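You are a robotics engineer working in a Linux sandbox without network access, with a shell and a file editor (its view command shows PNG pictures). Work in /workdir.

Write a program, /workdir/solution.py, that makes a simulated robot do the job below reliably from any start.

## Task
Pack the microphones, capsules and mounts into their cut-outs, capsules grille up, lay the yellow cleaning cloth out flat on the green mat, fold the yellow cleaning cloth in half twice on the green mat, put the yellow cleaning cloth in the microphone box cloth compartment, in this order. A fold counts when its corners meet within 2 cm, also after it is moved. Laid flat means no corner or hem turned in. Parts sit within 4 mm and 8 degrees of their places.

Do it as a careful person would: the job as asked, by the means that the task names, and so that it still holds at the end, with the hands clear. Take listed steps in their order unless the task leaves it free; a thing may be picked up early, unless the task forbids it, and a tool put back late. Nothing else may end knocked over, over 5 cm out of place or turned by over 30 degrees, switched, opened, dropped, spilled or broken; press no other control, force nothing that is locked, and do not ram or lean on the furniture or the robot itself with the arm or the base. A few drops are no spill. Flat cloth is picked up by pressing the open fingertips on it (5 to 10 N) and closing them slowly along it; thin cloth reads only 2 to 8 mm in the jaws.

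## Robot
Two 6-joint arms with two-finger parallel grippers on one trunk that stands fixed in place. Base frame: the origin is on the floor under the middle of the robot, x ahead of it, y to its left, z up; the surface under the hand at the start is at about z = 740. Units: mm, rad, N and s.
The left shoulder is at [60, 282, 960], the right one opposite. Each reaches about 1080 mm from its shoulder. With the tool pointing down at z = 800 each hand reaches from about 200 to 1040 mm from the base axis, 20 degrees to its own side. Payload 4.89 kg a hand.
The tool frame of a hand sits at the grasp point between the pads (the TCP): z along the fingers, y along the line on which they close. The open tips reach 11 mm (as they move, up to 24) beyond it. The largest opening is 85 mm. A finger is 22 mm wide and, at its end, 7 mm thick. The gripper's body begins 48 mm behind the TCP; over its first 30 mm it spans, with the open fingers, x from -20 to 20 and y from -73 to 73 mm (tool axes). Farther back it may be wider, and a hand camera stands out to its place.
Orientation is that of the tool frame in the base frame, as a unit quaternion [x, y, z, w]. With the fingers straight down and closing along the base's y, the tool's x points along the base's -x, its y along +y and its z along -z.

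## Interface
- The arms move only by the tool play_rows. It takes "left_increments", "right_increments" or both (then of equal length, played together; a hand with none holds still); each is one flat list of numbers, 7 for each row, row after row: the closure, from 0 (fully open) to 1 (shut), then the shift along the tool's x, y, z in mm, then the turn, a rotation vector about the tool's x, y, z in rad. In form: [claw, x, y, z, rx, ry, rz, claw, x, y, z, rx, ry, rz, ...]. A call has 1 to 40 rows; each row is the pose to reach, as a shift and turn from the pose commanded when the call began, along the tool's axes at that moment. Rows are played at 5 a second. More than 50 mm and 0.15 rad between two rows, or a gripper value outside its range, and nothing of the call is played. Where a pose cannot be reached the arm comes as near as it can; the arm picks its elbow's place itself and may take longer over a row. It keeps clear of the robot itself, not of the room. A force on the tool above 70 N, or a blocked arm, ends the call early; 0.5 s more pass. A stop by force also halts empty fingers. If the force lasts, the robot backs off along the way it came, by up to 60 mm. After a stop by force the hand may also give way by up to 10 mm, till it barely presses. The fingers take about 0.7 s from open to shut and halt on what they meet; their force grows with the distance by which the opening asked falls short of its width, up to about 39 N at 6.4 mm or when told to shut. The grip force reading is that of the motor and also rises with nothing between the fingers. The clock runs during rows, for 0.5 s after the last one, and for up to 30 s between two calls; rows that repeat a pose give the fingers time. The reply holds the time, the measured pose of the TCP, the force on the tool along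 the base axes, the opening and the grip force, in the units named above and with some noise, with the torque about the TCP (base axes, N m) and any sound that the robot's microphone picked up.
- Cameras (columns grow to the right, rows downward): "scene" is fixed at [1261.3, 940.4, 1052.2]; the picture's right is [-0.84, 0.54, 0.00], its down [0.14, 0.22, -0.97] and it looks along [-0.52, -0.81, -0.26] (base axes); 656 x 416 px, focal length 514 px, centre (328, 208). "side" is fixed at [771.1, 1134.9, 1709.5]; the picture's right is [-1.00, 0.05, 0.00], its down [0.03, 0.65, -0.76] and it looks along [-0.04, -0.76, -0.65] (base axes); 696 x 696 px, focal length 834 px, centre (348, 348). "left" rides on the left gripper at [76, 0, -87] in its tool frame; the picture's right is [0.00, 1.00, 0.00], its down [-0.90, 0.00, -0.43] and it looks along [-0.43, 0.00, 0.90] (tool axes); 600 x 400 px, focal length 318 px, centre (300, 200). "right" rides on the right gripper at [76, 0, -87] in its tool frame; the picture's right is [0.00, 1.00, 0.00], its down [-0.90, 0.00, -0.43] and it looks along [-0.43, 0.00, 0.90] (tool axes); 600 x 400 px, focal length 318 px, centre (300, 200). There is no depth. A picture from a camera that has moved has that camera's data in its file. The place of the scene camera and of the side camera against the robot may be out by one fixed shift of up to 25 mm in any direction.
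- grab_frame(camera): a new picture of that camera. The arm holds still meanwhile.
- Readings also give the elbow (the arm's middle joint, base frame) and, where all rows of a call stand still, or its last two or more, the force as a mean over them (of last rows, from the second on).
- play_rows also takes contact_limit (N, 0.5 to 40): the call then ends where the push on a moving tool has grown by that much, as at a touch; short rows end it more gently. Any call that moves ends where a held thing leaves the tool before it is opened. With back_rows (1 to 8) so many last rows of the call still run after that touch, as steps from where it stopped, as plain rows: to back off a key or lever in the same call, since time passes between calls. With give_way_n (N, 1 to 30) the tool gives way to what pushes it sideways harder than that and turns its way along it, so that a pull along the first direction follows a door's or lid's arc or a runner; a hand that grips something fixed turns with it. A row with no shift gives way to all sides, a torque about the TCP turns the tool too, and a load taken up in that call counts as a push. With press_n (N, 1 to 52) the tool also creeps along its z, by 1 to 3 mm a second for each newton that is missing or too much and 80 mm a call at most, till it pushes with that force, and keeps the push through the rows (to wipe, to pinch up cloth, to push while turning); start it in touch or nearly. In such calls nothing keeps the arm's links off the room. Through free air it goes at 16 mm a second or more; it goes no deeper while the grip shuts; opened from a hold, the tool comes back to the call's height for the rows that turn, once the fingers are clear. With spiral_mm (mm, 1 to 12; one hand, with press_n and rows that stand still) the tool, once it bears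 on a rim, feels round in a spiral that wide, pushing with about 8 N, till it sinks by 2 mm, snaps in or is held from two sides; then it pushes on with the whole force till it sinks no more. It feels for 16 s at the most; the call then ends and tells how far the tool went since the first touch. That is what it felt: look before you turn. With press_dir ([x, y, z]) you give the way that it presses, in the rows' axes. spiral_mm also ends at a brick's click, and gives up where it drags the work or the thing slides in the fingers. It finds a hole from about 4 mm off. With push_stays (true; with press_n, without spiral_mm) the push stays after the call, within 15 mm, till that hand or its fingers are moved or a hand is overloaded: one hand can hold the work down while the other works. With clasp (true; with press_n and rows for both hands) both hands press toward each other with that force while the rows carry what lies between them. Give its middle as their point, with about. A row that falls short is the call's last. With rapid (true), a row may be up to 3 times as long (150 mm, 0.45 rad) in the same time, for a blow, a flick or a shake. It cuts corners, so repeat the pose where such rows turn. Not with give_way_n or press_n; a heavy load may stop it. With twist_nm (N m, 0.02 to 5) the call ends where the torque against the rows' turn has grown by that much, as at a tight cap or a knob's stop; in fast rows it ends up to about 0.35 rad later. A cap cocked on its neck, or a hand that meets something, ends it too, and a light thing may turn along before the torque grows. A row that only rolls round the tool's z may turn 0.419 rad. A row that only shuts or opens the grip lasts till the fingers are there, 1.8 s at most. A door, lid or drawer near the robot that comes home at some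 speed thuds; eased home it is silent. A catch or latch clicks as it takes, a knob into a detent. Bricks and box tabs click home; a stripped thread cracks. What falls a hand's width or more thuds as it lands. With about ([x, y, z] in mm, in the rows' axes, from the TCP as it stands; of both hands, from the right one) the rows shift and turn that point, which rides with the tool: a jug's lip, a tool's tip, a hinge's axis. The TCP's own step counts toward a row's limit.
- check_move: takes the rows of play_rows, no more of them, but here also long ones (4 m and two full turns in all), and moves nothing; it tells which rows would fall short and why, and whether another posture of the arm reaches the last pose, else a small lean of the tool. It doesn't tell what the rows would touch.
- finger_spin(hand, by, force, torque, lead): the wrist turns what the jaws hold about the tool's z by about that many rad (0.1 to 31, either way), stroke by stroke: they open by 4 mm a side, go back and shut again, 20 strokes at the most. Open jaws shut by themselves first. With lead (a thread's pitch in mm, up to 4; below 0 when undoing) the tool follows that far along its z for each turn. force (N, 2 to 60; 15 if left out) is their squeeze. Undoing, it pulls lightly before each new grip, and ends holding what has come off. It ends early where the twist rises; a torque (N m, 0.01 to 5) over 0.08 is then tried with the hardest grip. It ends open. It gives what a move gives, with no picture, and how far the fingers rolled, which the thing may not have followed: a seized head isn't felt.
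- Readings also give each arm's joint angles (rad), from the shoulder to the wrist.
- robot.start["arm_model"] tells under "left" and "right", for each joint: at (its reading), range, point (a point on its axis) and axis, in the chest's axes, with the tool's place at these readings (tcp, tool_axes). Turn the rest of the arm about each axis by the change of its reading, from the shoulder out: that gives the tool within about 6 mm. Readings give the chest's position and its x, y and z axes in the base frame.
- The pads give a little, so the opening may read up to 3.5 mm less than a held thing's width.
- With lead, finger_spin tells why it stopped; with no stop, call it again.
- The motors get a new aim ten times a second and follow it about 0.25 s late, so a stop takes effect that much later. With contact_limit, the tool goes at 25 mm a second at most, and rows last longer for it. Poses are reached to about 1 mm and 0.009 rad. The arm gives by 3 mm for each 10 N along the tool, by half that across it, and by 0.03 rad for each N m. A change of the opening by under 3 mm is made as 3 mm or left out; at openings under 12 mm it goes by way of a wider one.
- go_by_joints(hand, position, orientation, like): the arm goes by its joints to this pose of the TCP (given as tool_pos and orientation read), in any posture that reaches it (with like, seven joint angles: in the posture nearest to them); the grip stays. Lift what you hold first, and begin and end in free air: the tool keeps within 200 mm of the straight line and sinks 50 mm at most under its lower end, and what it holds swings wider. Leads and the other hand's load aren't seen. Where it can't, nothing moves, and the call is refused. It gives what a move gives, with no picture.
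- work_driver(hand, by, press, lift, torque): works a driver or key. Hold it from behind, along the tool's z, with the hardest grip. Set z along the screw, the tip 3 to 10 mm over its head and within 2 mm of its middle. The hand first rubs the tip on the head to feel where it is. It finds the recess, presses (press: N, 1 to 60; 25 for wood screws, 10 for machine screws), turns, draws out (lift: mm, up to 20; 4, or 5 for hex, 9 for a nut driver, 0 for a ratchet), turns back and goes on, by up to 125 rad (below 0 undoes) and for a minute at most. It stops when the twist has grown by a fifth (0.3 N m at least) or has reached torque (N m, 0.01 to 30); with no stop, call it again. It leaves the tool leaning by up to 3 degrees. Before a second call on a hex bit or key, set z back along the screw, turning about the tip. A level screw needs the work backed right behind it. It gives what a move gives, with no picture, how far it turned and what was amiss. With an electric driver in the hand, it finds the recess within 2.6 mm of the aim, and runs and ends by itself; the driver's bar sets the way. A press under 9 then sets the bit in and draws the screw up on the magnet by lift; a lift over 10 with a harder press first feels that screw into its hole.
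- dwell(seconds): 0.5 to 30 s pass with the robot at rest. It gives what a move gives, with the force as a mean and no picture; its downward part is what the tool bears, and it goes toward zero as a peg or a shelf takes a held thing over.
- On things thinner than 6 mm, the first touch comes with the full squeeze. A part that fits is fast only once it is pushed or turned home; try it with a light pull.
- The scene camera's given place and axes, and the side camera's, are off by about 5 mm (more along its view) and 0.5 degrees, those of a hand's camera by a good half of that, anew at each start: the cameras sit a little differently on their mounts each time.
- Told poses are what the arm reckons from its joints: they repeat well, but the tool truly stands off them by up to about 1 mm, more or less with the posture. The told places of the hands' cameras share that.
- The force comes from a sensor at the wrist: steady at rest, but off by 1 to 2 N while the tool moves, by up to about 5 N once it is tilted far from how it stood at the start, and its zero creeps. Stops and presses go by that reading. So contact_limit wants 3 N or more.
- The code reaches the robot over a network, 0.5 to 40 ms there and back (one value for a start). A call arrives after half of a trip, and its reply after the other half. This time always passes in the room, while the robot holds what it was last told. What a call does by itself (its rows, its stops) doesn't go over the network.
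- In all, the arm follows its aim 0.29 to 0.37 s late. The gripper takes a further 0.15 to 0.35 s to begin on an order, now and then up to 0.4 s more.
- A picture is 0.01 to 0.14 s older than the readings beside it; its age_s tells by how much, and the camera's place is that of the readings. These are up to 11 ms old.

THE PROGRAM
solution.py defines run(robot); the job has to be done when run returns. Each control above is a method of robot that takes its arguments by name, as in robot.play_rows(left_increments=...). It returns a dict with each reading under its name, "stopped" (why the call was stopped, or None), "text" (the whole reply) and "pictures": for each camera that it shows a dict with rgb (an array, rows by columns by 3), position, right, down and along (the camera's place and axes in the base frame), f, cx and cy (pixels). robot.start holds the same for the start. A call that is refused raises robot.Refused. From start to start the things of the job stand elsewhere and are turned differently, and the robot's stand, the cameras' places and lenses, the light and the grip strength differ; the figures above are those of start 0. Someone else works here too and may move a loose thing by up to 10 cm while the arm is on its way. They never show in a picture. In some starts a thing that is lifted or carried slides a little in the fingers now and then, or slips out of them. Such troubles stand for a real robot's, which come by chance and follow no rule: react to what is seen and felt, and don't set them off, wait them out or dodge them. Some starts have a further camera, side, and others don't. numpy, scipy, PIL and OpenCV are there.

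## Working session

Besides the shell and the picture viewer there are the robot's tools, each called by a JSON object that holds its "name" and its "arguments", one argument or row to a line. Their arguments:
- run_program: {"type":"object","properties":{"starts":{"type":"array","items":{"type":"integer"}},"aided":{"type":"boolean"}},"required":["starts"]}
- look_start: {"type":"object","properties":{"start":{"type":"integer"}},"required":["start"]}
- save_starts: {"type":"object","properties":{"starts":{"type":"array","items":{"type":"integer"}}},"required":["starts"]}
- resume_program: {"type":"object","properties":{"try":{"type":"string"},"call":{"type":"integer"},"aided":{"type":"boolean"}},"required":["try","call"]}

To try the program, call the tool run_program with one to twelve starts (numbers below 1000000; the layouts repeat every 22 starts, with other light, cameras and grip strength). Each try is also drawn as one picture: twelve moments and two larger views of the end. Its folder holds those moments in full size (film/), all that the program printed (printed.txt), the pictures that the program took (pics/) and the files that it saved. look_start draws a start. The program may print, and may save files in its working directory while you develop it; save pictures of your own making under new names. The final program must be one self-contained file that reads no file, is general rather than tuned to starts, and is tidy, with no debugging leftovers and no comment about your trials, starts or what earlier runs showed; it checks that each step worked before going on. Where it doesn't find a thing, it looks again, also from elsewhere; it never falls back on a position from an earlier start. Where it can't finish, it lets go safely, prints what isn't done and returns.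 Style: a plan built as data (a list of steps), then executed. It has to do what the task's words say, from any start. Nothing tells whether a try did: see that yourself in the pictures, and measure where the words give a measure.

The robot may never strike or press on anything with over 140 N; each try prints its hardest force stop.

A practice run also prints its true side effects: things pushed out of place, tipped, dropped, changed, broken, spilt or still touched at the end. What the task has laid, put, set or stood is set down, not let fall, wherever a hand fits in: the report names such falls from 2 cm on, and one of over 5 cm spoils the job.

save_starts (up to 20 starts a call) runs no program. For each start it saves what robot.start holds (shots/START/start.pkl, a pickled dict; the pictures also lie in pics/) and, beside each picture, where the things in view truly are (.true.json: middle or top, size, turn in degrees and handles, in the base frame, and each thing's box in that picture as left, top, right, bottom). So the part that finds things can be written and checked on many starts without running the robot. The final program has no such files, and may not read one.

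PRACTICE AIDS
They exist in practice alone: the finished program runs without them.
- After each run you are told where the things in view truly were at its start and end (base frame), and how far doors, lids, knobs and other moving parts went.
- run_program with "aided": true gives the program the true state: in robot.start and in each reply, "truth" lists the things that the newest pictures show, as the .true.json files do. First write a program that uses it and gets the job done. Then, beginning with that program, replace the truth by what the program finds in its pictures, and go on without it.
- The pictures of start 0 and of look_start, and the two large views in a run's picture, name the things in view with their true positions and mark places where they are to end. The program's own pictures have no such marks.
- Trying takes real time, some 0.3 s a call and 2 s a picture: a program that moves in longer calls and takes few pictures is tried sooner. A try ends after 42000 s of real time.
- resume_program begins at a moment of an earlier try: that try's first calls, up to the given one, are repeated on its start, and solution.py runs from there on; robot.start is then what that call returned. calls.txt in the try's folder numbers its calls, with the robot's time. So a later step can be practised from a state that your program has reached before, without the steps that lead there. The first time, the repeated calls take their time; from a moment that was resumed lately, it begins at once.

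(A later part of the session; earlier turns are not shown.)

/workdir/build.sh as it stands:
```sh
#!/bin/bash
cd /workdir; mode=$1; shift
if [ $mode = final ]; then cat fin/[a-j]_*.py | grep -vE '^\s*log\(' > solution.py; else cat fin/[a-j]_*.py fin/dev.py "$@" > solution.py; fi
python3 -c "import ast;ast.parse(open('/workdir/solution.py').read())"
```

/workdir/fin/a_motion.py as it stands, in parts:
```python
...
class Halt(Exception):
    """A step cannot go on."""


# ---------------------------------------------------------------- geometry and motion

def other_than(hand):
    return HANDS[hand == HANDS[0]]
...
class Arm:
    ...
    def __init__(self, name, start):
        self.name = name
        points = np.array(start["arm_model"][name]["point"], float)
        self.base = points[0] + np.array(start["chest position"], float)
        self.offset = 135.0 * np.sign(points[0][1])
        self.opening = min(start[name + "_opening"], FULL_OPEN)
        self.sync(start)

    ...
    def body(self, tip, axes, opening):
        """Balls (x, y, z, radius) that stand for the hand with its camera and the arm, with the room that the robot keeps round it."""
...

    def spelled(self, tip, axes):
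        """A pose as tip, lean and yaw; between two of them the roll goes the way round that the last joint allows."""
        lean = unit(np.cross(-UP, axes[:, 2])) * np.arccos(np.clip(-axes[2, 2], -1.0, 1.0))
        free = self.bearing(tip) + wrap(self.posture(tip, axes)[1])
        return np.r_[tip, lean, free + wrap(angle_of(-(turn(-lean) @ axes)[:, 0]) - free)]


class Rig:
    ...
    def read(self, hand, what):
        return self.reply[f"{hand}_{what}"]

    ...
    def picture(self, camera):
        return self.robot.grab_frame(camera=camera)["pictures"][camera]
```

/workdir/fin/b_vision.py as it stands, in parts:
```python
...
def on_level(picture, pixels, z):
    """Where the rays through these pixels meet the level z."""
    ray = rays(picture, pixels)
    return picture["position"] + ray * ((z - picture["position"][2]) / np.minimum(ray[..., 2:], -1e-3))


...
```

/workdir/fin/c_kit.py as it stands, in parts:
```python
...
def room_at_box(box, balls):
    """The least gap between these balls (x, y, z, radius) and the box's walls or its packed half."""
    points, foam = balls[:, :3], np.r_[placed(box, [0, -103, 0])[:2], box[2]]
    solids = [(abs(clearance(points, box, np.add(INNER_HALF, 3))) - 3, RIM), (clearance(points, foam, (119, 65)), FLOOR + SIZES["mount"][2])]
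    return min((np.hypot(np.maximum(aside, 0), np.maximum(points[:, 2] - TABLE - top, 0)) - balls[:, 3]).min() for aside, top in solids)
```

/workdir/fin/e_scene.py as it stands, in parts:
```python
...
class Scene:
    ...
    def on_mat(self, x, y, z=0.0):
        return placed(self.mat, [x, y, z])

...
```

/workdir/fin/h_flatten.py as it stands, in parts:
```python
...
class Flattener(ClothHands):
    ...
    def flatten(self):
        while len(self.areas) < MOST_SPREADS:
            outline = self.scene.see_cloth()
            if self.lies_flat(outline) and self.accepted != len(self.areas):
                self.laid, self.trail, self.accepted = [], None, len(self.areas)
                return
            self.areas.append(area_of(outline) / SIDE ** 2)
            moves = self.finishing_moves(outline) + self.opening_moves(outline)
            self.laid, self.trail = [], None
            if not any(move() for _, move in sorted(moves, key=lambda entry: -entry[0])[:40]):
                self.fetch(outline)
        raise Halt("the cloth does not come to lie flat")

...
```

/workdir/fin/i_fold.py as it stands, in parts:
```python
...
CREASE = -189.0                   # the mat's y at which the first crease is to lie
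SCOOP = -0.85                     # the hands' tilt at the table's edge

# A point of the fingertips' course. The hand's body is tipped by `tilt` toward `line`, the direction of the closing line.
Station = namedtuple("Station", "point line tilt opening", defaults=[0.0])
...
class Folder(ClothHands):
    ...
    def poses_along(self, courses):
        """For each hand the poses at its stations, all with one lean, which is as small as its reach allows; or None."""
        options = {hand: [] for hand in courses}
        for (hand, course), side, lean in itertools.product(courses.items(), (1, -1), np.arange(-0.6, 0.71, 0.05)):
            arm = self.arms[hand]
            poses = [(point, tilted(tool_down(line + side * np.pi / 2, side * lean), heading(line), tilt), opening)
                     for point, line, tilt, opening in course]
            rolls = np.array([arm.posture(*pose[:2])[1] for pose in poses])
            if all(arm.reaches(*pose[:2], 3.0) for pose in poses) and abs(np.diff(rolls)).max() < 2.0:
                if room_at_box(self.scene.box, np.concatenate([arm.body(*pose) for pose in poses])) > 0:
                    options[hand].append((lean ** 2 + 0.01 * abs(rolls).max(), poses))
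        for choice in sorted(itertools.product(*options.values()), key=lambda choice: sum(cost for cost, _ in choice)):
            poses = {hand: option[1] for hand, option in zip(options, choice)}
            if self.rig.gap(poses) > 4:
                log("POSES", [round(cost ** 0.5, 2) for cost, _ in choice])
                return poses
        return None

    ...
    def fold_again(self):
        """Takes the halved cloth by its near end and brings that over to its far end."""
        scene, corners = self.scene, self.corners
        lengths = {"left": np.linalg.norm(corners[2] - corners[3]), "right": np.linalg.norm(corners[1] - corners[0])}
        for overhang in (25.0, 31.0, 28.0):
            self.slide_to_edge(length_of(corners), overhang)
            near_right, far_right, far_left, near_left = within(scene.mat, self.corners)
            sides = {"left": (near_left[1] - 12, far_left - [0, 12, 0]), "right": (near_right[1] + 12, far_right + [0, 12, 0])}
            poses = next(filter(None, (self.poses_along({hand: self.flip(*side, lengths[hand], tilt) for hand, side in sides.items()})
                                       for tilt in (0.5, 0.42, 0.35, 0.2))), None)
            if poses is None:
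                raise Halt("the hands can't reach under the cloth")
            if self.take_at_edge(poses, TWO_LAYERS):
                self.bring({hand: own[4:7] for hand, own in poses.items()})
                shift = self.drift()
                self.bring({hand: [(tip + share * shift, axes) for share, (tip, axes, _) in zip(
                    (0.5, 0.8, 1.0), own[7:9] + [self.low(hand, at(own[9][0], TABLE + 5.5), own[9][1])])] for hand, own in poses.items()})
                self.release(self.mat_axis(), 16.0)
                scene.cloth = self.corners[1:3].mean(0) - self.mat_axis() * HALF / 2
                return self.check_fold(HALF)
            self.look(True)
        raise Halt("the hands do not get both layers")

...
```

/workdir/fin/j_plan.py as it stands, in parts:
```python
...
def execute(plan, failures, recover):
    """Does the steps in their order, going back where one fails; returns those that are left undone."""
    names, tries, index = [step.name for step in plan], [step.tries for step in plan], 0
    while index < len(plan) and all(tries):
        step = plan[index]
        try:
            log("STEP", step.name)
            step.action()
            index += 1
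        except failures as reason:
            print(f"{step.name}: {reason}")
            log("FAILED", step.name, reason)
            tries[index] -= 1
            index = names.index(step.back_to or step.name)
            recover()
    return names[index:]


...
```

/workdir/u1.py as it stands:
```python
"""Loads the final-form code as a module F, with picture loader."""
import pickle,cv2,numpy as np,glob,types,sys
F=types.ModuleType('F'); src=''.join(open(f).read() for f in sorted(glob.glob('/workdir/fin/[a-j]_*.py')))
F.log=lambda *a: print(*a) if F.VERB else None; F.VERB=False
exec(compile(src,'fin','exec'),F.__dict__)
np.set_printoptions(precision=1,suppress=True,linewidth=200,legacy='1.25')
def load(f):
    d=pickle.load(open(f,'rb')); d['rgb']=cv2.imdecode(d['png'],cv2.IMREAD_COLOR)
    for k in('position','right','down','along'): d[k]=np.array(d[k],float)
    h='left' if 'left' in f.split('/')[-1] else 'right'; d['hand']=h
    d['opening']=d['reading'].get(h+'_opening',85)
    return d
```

View /workdir/shots/15/pics/000_side.png

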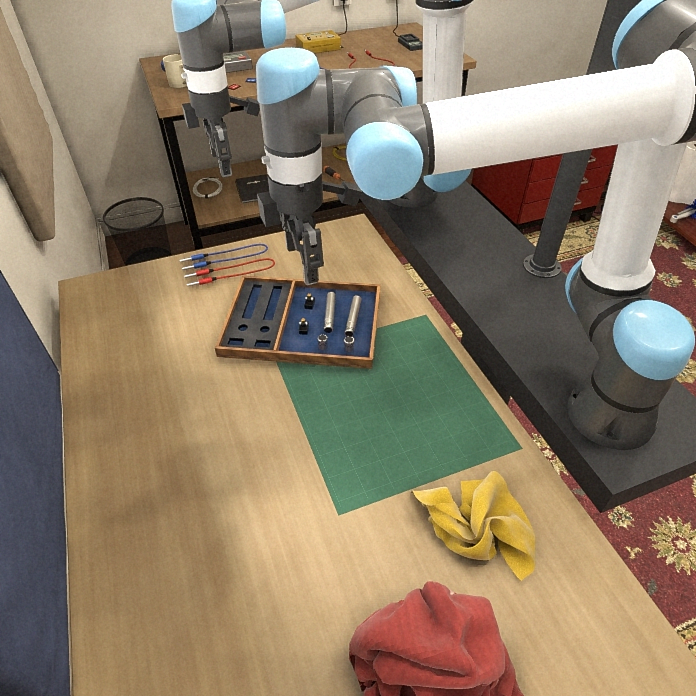

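View /workdir/shots/15/pics/000_scene.png

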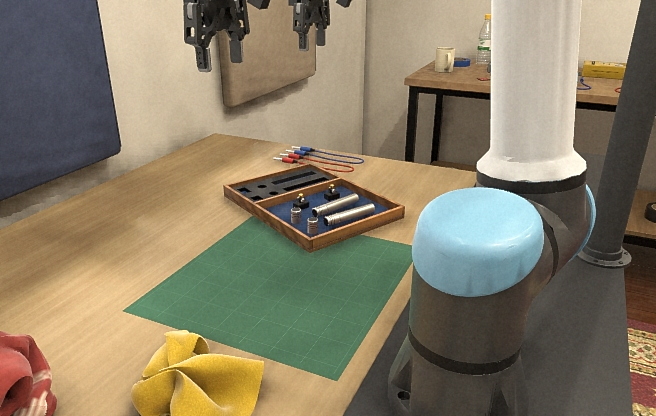

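```bash
cd /workdir && python3 u4.py 034 2017 | cut -c1-1200; grep -E "^(box |mat|edge|parking|FAILED|LOST|MEET|EARLY)" runs/034_start2017/log.txt | cut -c1-200 | head -30; python3 - <<'E'
import json
for t in json.load(open('/workdir/shots/15/pics/000_side.true.json')):
    print({k:v for k,v in t.items() if k in('name','centre','top','size','yaw')}) if isinstance(t,dict) else print(t)
E
```

```text
2017 15 
  LAY@218 [42:0.26] S-1:1 [43:0.22] S-1:19 [44:0.63] S1:-93 [45:0.89/4.1.0.47] S1:-13 [46:0.92/1.13.12.45] S1:98 [47:0.94/43.4.12.10] S1:-1 [48:0.95/41.1.9.11] S1:98 [49:0.95/9.38.0.14] S1:2 [50:0.79] S1:-98 [51:0.98/49.5.20.6] S1:-2 P11l:(1.9,40.0,0) [52:0.95/46.4.19.6] S1:102 P11l:(1.9,28.5,0) [53:0.80] S1:-96 [54:0.97/42.3.21.7] S1:-6 [55:0.89/38.6.2.10] S1:101 [56:0.83] S1:-105 [57:0.89/42.0.11.8] S1:4 [58:0.94/41.5.10.9] S1:99 [59:0.91/10.42.3.7] S1:80 [60:0.83] S1:99 [61:0.95/12.11.11.36] S1:92 [62:0.94/42.7.12.6] S1:0 END 921
box [493.8 -80.8   1.1] 0.9523809523809523
mat [400.2 195.2  -0. ] 0.7096774193548387
parking [ 109.  -359.8] [269.5  14.8 -82.   30. ]
box miss 83.32188919549539 30.069292698065432
box miss 1.0925265760964358 -0.1637794216436878
time_s
things
```

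```bash
cd /workdir && python3 - <<'E'
from u1 import *
st=pickle.load(open('shots/15/start.pkl','rb')); p={k:(np.array(v,float) if k in('position','right','down','along') else v) for k,v in st['pictures']['side'].items()}
for px in [(611,490),(500,355),(400,232),(695,462)]: print(F.on_level(p,px,797))
print(F.on_level(p,(620,415),797), st['arm_model']['left']['point'][0], st['chest position'])
p='fin/a_motion.py'; s=open(p).read()
s=s.replace('''    def spelled(self''','''    def meets_stand(self, balls):
        """Whether any of these balls reaches into the plate that the arms are mounted on."""
        return (balls[:, [0, 2]] - balls[:, 3:] < self.base[[0, 2]] + [120.0, -160.0]).all(1).any()

    def spelled(self''')
open(p,'w').write(s)
p='fin/i_fold.py'; s=open(p).read()
s=s.replace('''                if room_at_box(self.scene.box, np.concatenate([arm.body(*pose) for pose in poses])) > 0:
''','''                balls = np.concatenate([arm.body(*pose) for pose in poses])
                if room_at_box(self.scene.box, balls) > 0 and not arm.meets_stand(balls):
''')
open(p,'w').write(s)
E
./build.sh dev; OMP_NUM_THREADS=1 timeout 570 python3 fake6.py 15 20 0 12 | cut -c1-420
```

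```text
[157.  536.6 797. ]
[162.3 209.3 797. ]
[ 167.2 -257.1  797. ]
[-12.1 545.3 797. ]
[ 39.2 418.6 797. ] [60.0, 420.0, 0.0] [-0.0, -0.0, 959.8]
15 t=1921 cpu=65 parking [  92.9 -368. ] [215.7   0.  -90.   30. ]; edge -213.0; S-1 0; S1 144; S1 90; S1 0; S-1 0; FAILED fold it in half again the hands can't reach the folded cloth; S1 0; S1 90; S1 0; S1 0; S1 0; S1 0; DRAW; S1 0; S1 0; S1 0; DRAW; S1 0; S1 0; S1 0; DRAW; S1 0; S1 0; S1 0; DRAW; S1 0; S1 0; S1 0; DRAW; S1 0; S1 0; S1 0; DRAW; S1 0; S1 0; S1 0; DRAW; S1 0; S1 0; S1 0; DRAW; S1 0; S1 0; S1 0; DRAW; 
20 t=330 cpu=18 parking [  87.4 -367.5] [ 92.1 -46.  -24.8  10. ]; edge -213.0; DRAW; S-1 -36; S1 90; S1 0; S-1 0; POSES [0.22, 0.16]; POSES [0.57, 0.65]; POSES [0.12]; POSES [0.22, 0.16]; POSES [0.19, 0.25]; STOW 91 180 0.5
0 t=326 cpu=20 parking [ -55.  -421.1] [ 75.5 -41.7 -62.9   0. ]; edge -213.0; DRAW; S-1 -36; S1 90; S1 0; S-1 0; POSES [0.22, 0.15]; POSES [0.34, 0.5]; POSES [0.12]; POSES [0.22, 0.15]; POSES [0.27, 0.21]; STOW -4 180 -0.5
12 t=341 cpu=17 parking [ -16.3 -375.3] [ 309.6 -106.7  -43.2  -50. ]; edge -213.0; DRAW; S-1 -36; S1 90; S1 0; S-1 0; POSES [0.22, 0.15]; POSES [0.23, 0.5]; POSES [0.12]; POSES [0.19, 0.2]; POSES [0.2, 0.52]; STOW 95 0 0.5
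All steps are done.
All steps are done.
All steps are done.
fold it in half again: the hands can't reach the folded cloth
lay the cloth out flat: the cloth does not come to lie flat
lay the cloth out flat: the cloth does not come to lie flat
lay the cloth out flat: the cloth does not come to lie flat
lay the cloth out flat: the cloth does not come to lie flat
lay the cloth out flat: the cloth does not come to lie flat
lay the cloth out flat: the cloth does not come to lie flat
Not done: lay the cloth out flat; fold the cloth in half; fold it in half again; turn its corners to the front; put it in its compartment; check the packed parts again
```

```bash
cd /workdir && python3 - <<'E'
p='fin/a_motion.py'; s=open(p).read()
a=s.index('    def meets_stand'); b=s.index('    def spelled'); s=s[:a]+s[b:]
s=s.replace('''    """A step cannot go on."""
''','''    """A step cannot go on."""


class Hopeless(Halt):
    """A step cannot go on, and another try would not help."""
''')
open(p,'w').write(s)
p='fin/i_fold.py'; s=open(p).read()
s=s.replace('''                balls = np.concatenate([arm.body(*pose) for pose in poses])
                if room_at_box(self.scene.box, balls) > 0 and not arm.meets_stand(balls):
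''','''                if room_at_box(self.scene.box, np.concatenate([arm.body(*pose) for pose in poses])) > 0:
''')
s=s.replace('''        scene, corners = self.scene, self.corners
        lengths = {"left"''','''        scene, corners = self.scene, self.corners
        if scene.on_mat(scene.edge - 120, CREASE)[0] < self.arms["left"].base[0] + STAND:
            raise Hopeless("the robot's stand leaves the hands no room at the table's edge")
        lengths = {"left"''')
s=s.replace('''SCOOP = -0.85                     # the hands' tilt at the table's edge
''','''SCOOP = -0.85                     # the hands' tilt at the table's edge
STAND = 110.0                     # the plate that bears the arms reaches so far ahead of them
''')
open(p,'w').write(s)
p='fin/j_plan.py'; s=open(p).read()
s=s.replace("            tries[index] -= 1\n            index = names.index(step.back_to or step.name)\n","            tries[index] = 0 if isinstance(reason, Hopeless) else tries[index] - 1\n            if tries[index]:\n                index = names.index(step.back_to or step.name)\n")
open(p,'w').write(s)
p='fin/h_flatten.py'; s=open(p).read()
s=s.replace('raise Halt("the cloth does not come to lie flat")','raise Hopeless("the cloth does not come to lie flat")')
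open(p,'w').write(s)
E
./build.sh dev; OMP_NUM_THREADS=1 timeout 570 python3 fake6.py 15 20 | cut -c1-420
```

```text
15 t=247 cpu=7 parking [  92.9 -368. ] [215.7   0.  -90.   30. ]; edge -213.0; S-1 0; S1 144; S1 90; S1 0; S-1 0; FAILED fold it in half again the robot's stand leaves the hands no room at the table's edge
20 t=330 cpu=19 parking [  87.4 -367.5] [ 92.1 -46.  -24.8  10. ]; edge -213.0; DRAW; S-1 -36; S1 90; S1 0; S-1 0; POSES [0.22, 0.16]; POSES [0.57, 0.65]; POSES [0.12]; POSES [0.22, 0.16]; POSES [0.19, 0.25]; STOW 91 180 0.5
fold it in half again: the robot's stand leaves the hands no room at the table's edge
Not done: fold it in half again; turn its corners to the front; put it in its compartment; check the packed parts again
All steps are done.
```

```bash
cd /workdir && cat build.sh wall.py && wc -l fin/*.py && ls runs 2>/dev/null | tail -3; ls -d */ | head -30
```

```text
#!/bin/bash
cd /workdir; mode=$1; shift
if [ $mode = final ]; then cat fin/[a-j]_*.py | grep -vE '^\s*log\(' > solution.py; else cat fin/[a-j]_*.py fin/dev.py "$@" > solution.py; fi
python3 -c "import ast;ast.parse(open('/workdir/solution.py').read())"
WALL[0]=900
   237 fin/a_motion.py
   190 fin/b_vision.py
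   238 fin/c_kit.py
   141 fin/d_cloth.py
    68 fin/dev.py
   181 fin/e_scene.py
   353 fin/f_pack.py
   218 fin/g_hands.py
   204 fin/h_flatten.py
   265 fin/i_fold.py
    62 fin/j_plan.py
  2157 total
045_start2287
046_start2283
047_start2283
fin/
old/
pics/
runs/
shots/
src/
start0/
v/
```

```bash
cd /workdir && cat fin/a_motion.py fin/b_vision.py
```

```text
"""Packs a microphone kit, then lays out, folds and stows its cleaning cloth, guided by the hands' cameras."""
import itertools
from collections import namedtuple
from functools import partial

import cv2
import numpy as np
from scipy import ndimage, optimize
from scipy.spatial.transform import Rotation

HANDS = ("left", "right")
UP = np.array([0.0, 0.0, 1.0])
TIP = 24.0            # the shut fingertips end this far beyond the TCP
FULL_OPEN = 85.0
TABLE = 740.0
CAMERA = np.array([76.0, 0.0, -87.0 - TIP])       # from the fingertips, in the tool's axes


class Halt(Exception):
    """A step cannot go on."""


class Hopeless(Halt):
    """A step cannot go on, and another try would not help."""


# ---------------------------------------------------------------- geometry and motion

def other_than(hand):
    return HANDS[hand == HANDS[0]]


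def unit(v):
    return np.asarray(v, float) / max(np.linalg.norm(v), 1e-9)


def heading(angle):
    return np.array([np.cos(angle), np.sin(angle), 0.0])


def angle_of(v):
    return float(np.arctan2(v[1], v[0]))


def wrap(angle, period=2 * np.pi):
    return (angle + period / 2) % period - period / 2


def at(point, z):
    return np.array([point[0], point[1], z], float)


def turn(vector):
    return Rotation.from_rotvec(vector).as_matrix()


def tool_down(yaw, lean=0.0):
    """Tool axes with the camera looking toward `yaw`, the fingers leaning that way by `lean`."""
    return turn(UP * yaw) @ turn([0.0, -lean, 0.0]) @ np.diag([-1.0, 1.0, -1.0])


class Arm:
    """Geometry of one arm and the pose and opening that it was last told."""
    UPPER_ARM, FOREARM = 425.0, 392.0
    LONGEST, SHORTEST, ROLL = 806.0, 170.0, 2.9

    def __init__(self, name, start):
        self.name = name
        points = np.array(start["arm_model"][name]["point"], float)
        self.base = points[0] + np.array(start["chest position"], float)
        self.offset = 135.0 * np.sign(points[0][1])
        self.opening = min(start[name + "_opening"], FULL_OPEN)
        self.sync(start)

    def sync(self, reply):
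        self.axes = Rotation.from_quat(reply[self.name + "_orientation"]).as_matrix()
        self.tip = np.array(reply[self.name + "_tool_pos"], float) + TIP * self.axes[:, 2]

    def bearing(self, point):
        return angle_of(point - self.base)

    def wrist(self, tip, axes):
        """The way that the arm points, the way of the wrist's link, and the wrist's place from the shoulder."""
        last = tip - (242.0 + TIP) * axes[:, 2] - self.base
        radius = max(np.hypot(last[0], last[1]), abs(self.offset))
        ahead = heading(angle_of(last) + np.arcsin(self.offset / radius))
        link = unit(np.cross(axes[:, 2], np.cross(UP, ahead)))
        return ahead, link, last - 100.0 * link

    def posture(self, tip, axes):
        """Distance from the shoulder to the wrist, and the roll of the last joint."""
        ahead, link, wrist = self.wrist(tip, axes)
        span = np.hypot(wrist @ ahead, wrist[2])
        return (span if wrist @ ahead > 0 else 0.0), np.arctan2(-link @ axes[:, 1], -link @ axes[:, 0])

    def reaches(self, tip, axes, margin=0.0):
        span, roll = self.posture(tip, axes)
        return self.SHORTEST + margin <= span <= self.LONGEST - margin and abs(roll) <= self.ROLL

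    def stretched(self, tip, axes):
        """The axes, leaned along the arm by as little as brings the tip within reach."""
        span = self.posture(tip, axes)[0]
        if self.SHORTEST <= span <= self.LONGEST:
            return axes
        hinge = np.cross(heading(self.bearing(tip)), UP) * (1.0 if span > self.LONGEST else -1.0)
        best, least = axes, np.inf
        for lean in np.arange(0.01, 1.0, 0.01):
            leaned = turn(hinge * lean) @ axes
            if leaned[2, 2] > -0.55:
                break
            span = self.posture(tip, leaned)[0]
            miss = max(span - self.LONGEST, self.SHORTEST - span)
            if miss < least:
                best, least = leaned, miss
            if miss <= 0:
                break
        return best

    def upright(self, point, yaw, wish=0.0, most=0.5):
        """The lean about the closing line, as near to the wish as may be, that reaches down to this point; or None."""
        for lean in sorted(np.arange(-most, most + 0.01, 0.02), key=lambda lean: abs(lean - wish)):
            if all(self.reaches(point + UP * rise, tool_down(yaw, lean), 3.0) for rise in (0, 30)):
                return lean
        return None

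    def body(self, tip, axes, opening):
        """Balls (x, y, z, radius) that stand for the hand with its camera and the arm, with the room that the robot keeps round it."""
        half = opening / 2
        fingers = [(half + 4, -12, 13), (half + 10, -40, 16), (18 + 0.9 * half, -55, 20), (45 + 0.24 * half, -88, 22)]
        hand = np.array([(0, sign * y, z, radius) for y, z, radius in fingers for sign in (-1, 1)] + [
            (0, 0, -95, 32), (0, 0, -135, 42), (-45, 0, -110, 22), (*CAMERA, 24), (0, 0, -180, 45), (0, 0, -266, 55)], float)
        hand[:, :3] = tip + hand[:, :3] @ axes.T
        ahead, _, wrist = self.wrist(tip, axes)
        end = ahead * (wrist @ ahead) + UP * wrist[2]
        span = np.clip(np.linalg.norm(end), self.SHORTEST, self.LONGEST)
        rise = np.arctan2(end[2], end @ ahead) + np.arccos(
            (self.UPPER_ARM ** 2 + span ** 2 - self.FOREARM ** 2) / (2 * self.UPPER_ARM * span))
        elbow = self.UPPER_ARM * (np.cos(rise) * ahead + np.sin(rise) * UP)
        inward = np.cross(ahead, UP) * self.offset
        links = [(np.r_[[wrist, (wrist + end) / 2], np.linspace(end, elbow, 7)], 52.0),
                 (np.array([elbow + inward / 2]), 100.0), (inward + np.linspace(elbow, 0 * elbow, 7), 90.0)]
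        return np.concatenate([hand] + [np.c_[self.base + points, np.full(len(points), radius)] for points, radius in links])

    def spelled(self, tip, axes):
        """A pose as tip, lean and yaw; between two of them the roll goes the way round that the last joint allows."""
        lean = unit(np.cross(-UP, axes[:, 2])) * np.arccos(np.clip(-axes[2, 2], -1.0, 1.0))
        free = self.bearing(tip) + wrap(self.posture(tip, axes)[1])
        return np.r_[tip, lean, free + wrap(angle_of(-(turn(-lean) @ axes)[:, 0]) - free)]


class Rig:
    """Moves the fingertips of one or both hands through waypoints in the base frame."""

    def __init__(self, robot):
        self.robot = robot
        self.reply = robot.start
        self.arms = {name: Arm(name, robot.start) for name in HANDS}

    def read(self, hand, what):
        return self.reply[f"{hand}_{what}"]

    def gap(self, rows):
        """The least distance between the arms in these rows; a hand without rows stands still."""
        one, other = (np.array([arm.body(*pose) for pose in rows.get(hand, [(arm.tip, arm.axes, arm.opening)])])
                      for hand, arm in self.arms.items())
        one, other = one[:, :, None], other[:, None]
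        return (np.linalg.norm(one[..., :3] - other[..., :3], axis=-1) - one[..., 3] - other[..., 3]).min()

    def rows(self, ways, step):
        """Rows (tip, axes, opening) for each hand; the hands pass their waypoints together."""
        last = {hand: (self.arms[hand].tip, self.arms[hand].axes, self.arms[hand].opening) for hand in ways}
        rows = {hand: [last[hand]] for hand in ways}
        for index in range(max(map(len, ways.values()))):
            ends = {}
            for hand, way in ways.items():
                given = tuple(way[min(index, len(way) - 1)]) + (None, None)
                goal = tuple(old if new is None else new for old, new in zip(last[hand], given))
                ends[hand] = [np.r_[self.arms[hand].spelled(*pose[:2]), pose[2]] for pose in (last[hand], goal)]
                last[hand] = goal
            count = max(max(np.linalg.norm((end - start)[:3]) / step, np.linalg.norm((end - start)[3:7]) / 0.14, 1.0)
                        for start, end in ends.values())
            for share in np.linspace(0.0, 1.0, int(np.ceil(count - 1e-6)) + 1)[1:]:
                goals = {}
                for hand, (start, end) in ends.items():
                    mix = start + share * (end - start)
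                    goals[hand] = mix[:3], self.arms[hand].stretched(mix[:3], turn(mix[3:6]) @ tool_down(mix[6])), mix[7]
                self.extend(rows, goals)
        return {hand: own[1:] for hand, own in rows.items()}

    @staticmethod
    def extend(rows, goals):
        """Adds each hand's goal to its rows, in as many steps as the robot needs."""
        starts = {hand: rows[hand][-1] for hand in goals}
        spins = {hand: Rotation.from_matrix(goals[hand][1] @ starts[hand][1].T).as_rotvec() for hand in goals}
        count = int(max(max((np.linalg.norm(goals[hand][0] - starts[hand][0]) + TIP * np.linalg.norm(spin)) / 49.5,
                            np.linalg.norm(spin) / 0.148) for hand, spin in spins.items())) + 1
        for share in np.arange(1, count + 1) / count:
            for hand, (tip, axes, opening) in starts.items():
                rows[hand].append((tip + share * (goals[hand][0] - tip), turn(share * spins[hand]) @ axes,
                                   opening + share * (goals[hand][2] - opening)))

    def play(self, rows, **options):
        """Plays the rows and returns why they were stopped, or None."""
        for first in range(0, max(map(len, rows.values())), 40):
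            increments = {}
            for hand, own in rows.items():
                arm, flat = self.arms[hand], []
                for tip, axes, opening in own[first:first + 40]:
                    flat.append(np.clip(1.0 - opening / FULL_OPEN, 0.0, 1.0))
                    flat.extend(arm.axes.T @ (tip - arm.tip - TIP * (axes[:, 2] - arm.axes[:, 2])))
                    flat.extend(Rotation.from_matrix(arm.axes.T @ axes).as_rotvec())
                increments[hand + "_increments"] = [float(value) for value in flat]
            self.reply = self.robot.play_rows(**increments, **options)
            stopped = self.reply["stopped"]
            for hand, own in rows.items():
                arm = self.arms[hand]
                arm.tip, arm.axes, arm.opening = own[first:first + 40][-1]
                miss = np.linalg.norm(arm.tip - TIP * arm.axes[:, 2] - self.read(hand, "tool_pos"))
                if miss > 15.0 and not stopped:
                    stopped = f"the {hand} hand fell short"
            if stopped or "press_n" in options:
                for hand in rows:
                    self.arms[hand].sync(self.reply)
            if stopped:
                return stopped
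        return None

    def move(self, step=45.0, hold=0, options=None, **ways):
        """ways: for each hand a list of (tip, axes, opening); None keeps what was before."""
        rows = self.rows(ways, step)
        if self.gap(rows) < min(-6.0, self.gap({}) - 3.0):
            log("MEET", round(self.gap(rows)), round(self.gap({})))
            return "the arms would meet"
        return self.play({hand: own + own[-1:] * hold for hand, own in rows.items()}, **(options or {}))

    def picture(self, camera):
        return self.robot.grab_frame(camera=camera)["pictures"][camera]


# ---------------------------------------------------------------- pictures

def project(picture, points):
    """Pixels at which the picture shows these points."""
    rel = np.asarray(points, float) - picture["position"]
    depth = np.maximum(rel @ picture["along"], 1e-3)
    return np.stack([picture["cx"] + picture["f"] * (rel @ picture["right"]) / depth,
                     picture["cy"] + picture["f"] * (rel @ picture["down"]) / depth], -1) - 0.5


def rays(picture, pixels):
    pixels = np.asarray(pixels, float) + 0.5
    return (picture["along"] + (pixels[..., :1] - picture["cx"]) / picture["f"] * picture["right"]
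            + (pixels[..., 1:] - picture["cy"]) / picture["f"] * picture["down"])


def on_level(picture, pixels, z):
    """Where the rays through these pixels meet the level z."""
    ray = rays(picture, pixels)
    return picture["position"] + ray * ((z - picture["position"][2]) / np.minimum(ray[..., 2:], -1e-3))


def remounted(picture, error):
    """The picture with its camera shifted and turned by this error of its mount."""
    axes = np.c_[picture["right"], picture["down"], picture["along"]]
    right, down, along = (axes @ turn(error[3:])).T
    return dict(picture, position=picture["position"] + axes @ error[:3], right=right, down=down, along=along)


def sample(image, pixels):
    pixels = np.asarray(pixels, np.float32)
    return cv2.remap(image, pixels[..., 0], pixels[..., 1], cv2.INTER_LINEAR, borderMode=cv2.BORDER_REPLICATE)


def in_sight(picture, pixels, border=2.0):
    """Which of these pixels lie in the picture and are not hidden by the fingers."""
    height, width = picture["rgb"].shape[:2]
    column, row = pixels[..., 0], pixels[..., 1]
    inside = (column > border) & (column < width - 1 - border) & (row > border) & (row < height - 1 - border)
    side, down = (column - picture["cx"]) / picture["f"], (row - picture["cy"]) / picture["f"]
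    if picture.get("opening", FULL_OPEN) < FULL_OPEN - 1:
        return inside & (down < 0.04)
    return inside & ((down < 0.125) | (abs(side) < 0.31))


def placed(pose, points):
    """Base-frame points from points given in the frame of a pose (x, y, yaw) on the table."""
    return np.asarray(points, float) @ turn(UP * pose[2]).T + at(pose, TABLE)


def within(pose, points):
    return (np.asarray(points, float) - at(pose, TABLE)) @ turn(UP * pose[2])


class Chart:
    """A picture redrawn as seen from straight above, true to scale at one height over the table."""

    def __init__(self, picture, pose, half, height=0.0, scale=2.0):
        self.pose, self.half, self.height, self.scale = pose, half, height, scale
        count = int(round(2 * half / scale)) + 1
        self.points = self.point(np.dstack(np.meshgrid(np.arange(count), np.arange(count))))
        pixels = project(picture, self.points)
        self.seen = in_sight(picture, pixels)
        self.rgb = sample(picture["rgb"].astype(np.float32), pixels)
        self.hue = self.rgb / (self.rgb.sum(2, keepdims=True) + 10.0)

    def point(self, cells):
        flat = np.asarray(cells, float) * self.scale - self.half
        return placed(self.pose, np.concatenate([flat, np.full_like(flat[..., :1], self.height)], -1))

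    def cell(self, points):
        return (within(self.pose, points)[..., :2] + self.half) / self.scale

    def shows(self, *colours):
        red, green, blue = np.moveaxis(self.hue, 2, 0)
        masks = {
            "blue": (blue - red > 0.09) & (blue - green > 0.03),
            "green": (green - red > 0.05) & (green - blue > 0.04),
            "yellow": (green - blue > 0.19) & (red > green),
            "brass": (green - blue > np.maximum(0.13, 0.07 + 0.8 * (red - green))) & (red > green),
            "wood": (red - blue > 0.09) & (green - blue > 0.025) & (green - blue < 0.17) & (red - green < 0.17),
            "grey": (abs(red - blue) < 0.08) & (abs(green - (red + blue) / 2) < 0.03),
        }
        return self.seen & np.any([masks[colour] for colour in colours], axis=0)


def match(picture, around, half, height, colours, pattern, least):
    """The pose round this point at which the pattern's weights, one layer for each colour, suit the picture best."""
    scale, reach = 5.0, 56
    chart = Chart(picture, np.r_[around[:2], 0.0], half + scale * reach, height, scale)
    layers = [chart.shows(*colour.split()).astype(np.float32) for colour in colours]
    grid = np.dstack(np.meshgrid(*[np.arange(-reach, reach + 1) * scale] * 2))
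    best, pose = least, None
    for yaw in np.radians(np.arange(0, 360, 4)):
        weights = np.float32(pattern(*np.moveaxis(grid @ turn(UP * yaw)[:2, :2], 2, 0)))
        score = sum(cv2.matchTemplate(layer, weight, cv2.TM_CCORR) for layer, weight in zip(layers, weights))
        _, top, _, cell = cv2.minMaxLoc(score / np.maximum(weights, 0).sum())
        if top > best:
            best, pose = top, np.r_[chart.point(np.add(cell, reach))[:2], yaw]
    return pose


def blobs(mask, least):
    """The connected parts of the mask with at least so many cells, largest first."""
    labels, _ = ndimage.label(mask)
    sizes = np.bincount(labels.ravel())[1:]
    return [labels == index + 1 for index in np.argsort(-sizes) if sizes[index] >= least]


# ---------------------------------------------------------------- outlines

SHADES = {"red": (1, 0, 0), "less red": (-1, 0, 0), "blue": (0, 0, 1), "warm": (0.5, 0, -0.5), "cool": (-0.7, 0, 0.7)}


def side(start, end, count, heights, shade):
    """Points of a straight edge with the outside to its right.

    Each is (x, y, normal x, normal y, height seen from outside, height seen from inside, shade),
    where the shade is the mix of colours that is stronger on the outside.
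    """
    normal = np.cross(unit(at(np.subtract(end, start), 0)), UP)[:2]
    return [(*point, *normal, *heights, *SHADES[shade]) for point in np.linspace(start, end, count)]


def rectangle(middle, half, inset, spacing, heights, shade):
    points = []
    for quarter in range(4):
        out, along = heading(quarter * np.pi / 2)[:2], heading((quarter + 1) * np.pi / 2)[:2]
        reach = abs(along) @ half - inset
        centre = np.add(middle, out * (abs(out) @ half))
        count = int(np.clip(2 * reach / spacing, 5, 12))
        points += side(centre - along * reach, centre + along * reach, count, heights, shade)
    return points


def circle(middle, radius, heights, shade, sense=1.0):
    normals = [heading(angle)[:2] for angle in np.arange(16) * np.pi / 8]
    return [(*(middle + radius * n), *(sense * n), *heights, *SHADES[shade]) for n in normals]


def find_edges(picture, outline, pose, reach):
    """For each point of the outline, the strongest fitting edge within `reach` pixels."""
    normals = np.c_[outline[:, 2:4], np.zeros(len(outline))]
    outside = ((within(pose, picture["position"])[:2] - outline[:, :2]) * outline[:, 2:4]).sum(1) > 0
    points = np.c_[outline[:, :2], np.where(outside, outline[:, 4], outline[:, 5])]
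    pixels = project(picture, placed(pose, points))
    along = project(picture, placed(pose, points + np.cross(UP, normals))) - pixels
    along /= np.linalg.norm(along, axis=1, keepdims=True)
    across = along[:, ::-1] * [-1, 1]
    across *= np.sign(((project(picture, placed(pose, points + normals)) - pixels) * across).sum(1))[:, None]
    offsets = np.arange(-reach - 1, reach + 1.01, 0.5)
    line = pixels[:, None] + offsets[:, None] * across[:, None]
    rgb = picture["rgb"].astype(np.float32)
    colours = sum(sample(rgb, line + shift * along[:, None]) for shift in (-1.5, 0, 1.5)) / 3
    profile = (colours * outline[:, None, 6:]).sum(2)
    rise = profile[:, 2:] - profile[:, :-2]
    peak = np.clip(rise.argmax(1), 1, rise.shape[1] - 2)
    before, top, after = (rise[np.arange(len(peak)), peak + shift] for shift in (-1, 0, 1))
    offset = offsets[peak + 1] + 0.25 * (before - after) / np.minimum(before - 2 * top + after, -1e-6)
    visible = in_sight(picture, pixels, reach + 3)
    found = visible & (top >= np.maximum(np.maximum(before, after), 0.045 * colours.mean((1, 2)) + 0.5))
    return points[found], (pixels + offset[:, None] * across)[found], across[found], visible.sum()


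def tamed(misses):
    """Residuals in which the outliers count for little."""
    return np.sign(misses) * np.sqrt(np.log1p(misses ** 2))


def fit_outline(pictures, outline, pose, reaches=(6, 3, 2), calibrate=False):
    """Pose of an outline that suits the pictures, the share of it confirmed, and the camera's error."""
    spread = np.array([20, 20, 0.3] + [2.0, 2.0, 4.0, 0.003, 0.003, 0.003] * calibrate)
    guess = np.r_[pose[:3], np.zeros(6 * calibrate)]
    value = guess

    def views(value):
        return [remounted(picture, value[3:]) for picture in pictures] if calibrate else pictures

    def misses(value, edges):
        return np.concatenate([((project(view, placed(value, points)) - pixels) * across).sum(1)
                               for view, (points, pixels, across, _) in zip(views(value), edges)])

    for reach in reaches:
        edges = [find_edges(view, outline, value, reach) for view in views(value)]
        value = optimize.least_squares(lambda v: np.r_[tamed(misses(v, edges) / (0.2 * reach)), (v - guess) / spread],
                                       value, x_scale=spread).x
    share = (abs(misses(value, edges)) < 1.0).sum() / max(sum(edge[3] for edge in edges), 12)
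    return value[:3], share, value[3:]
```

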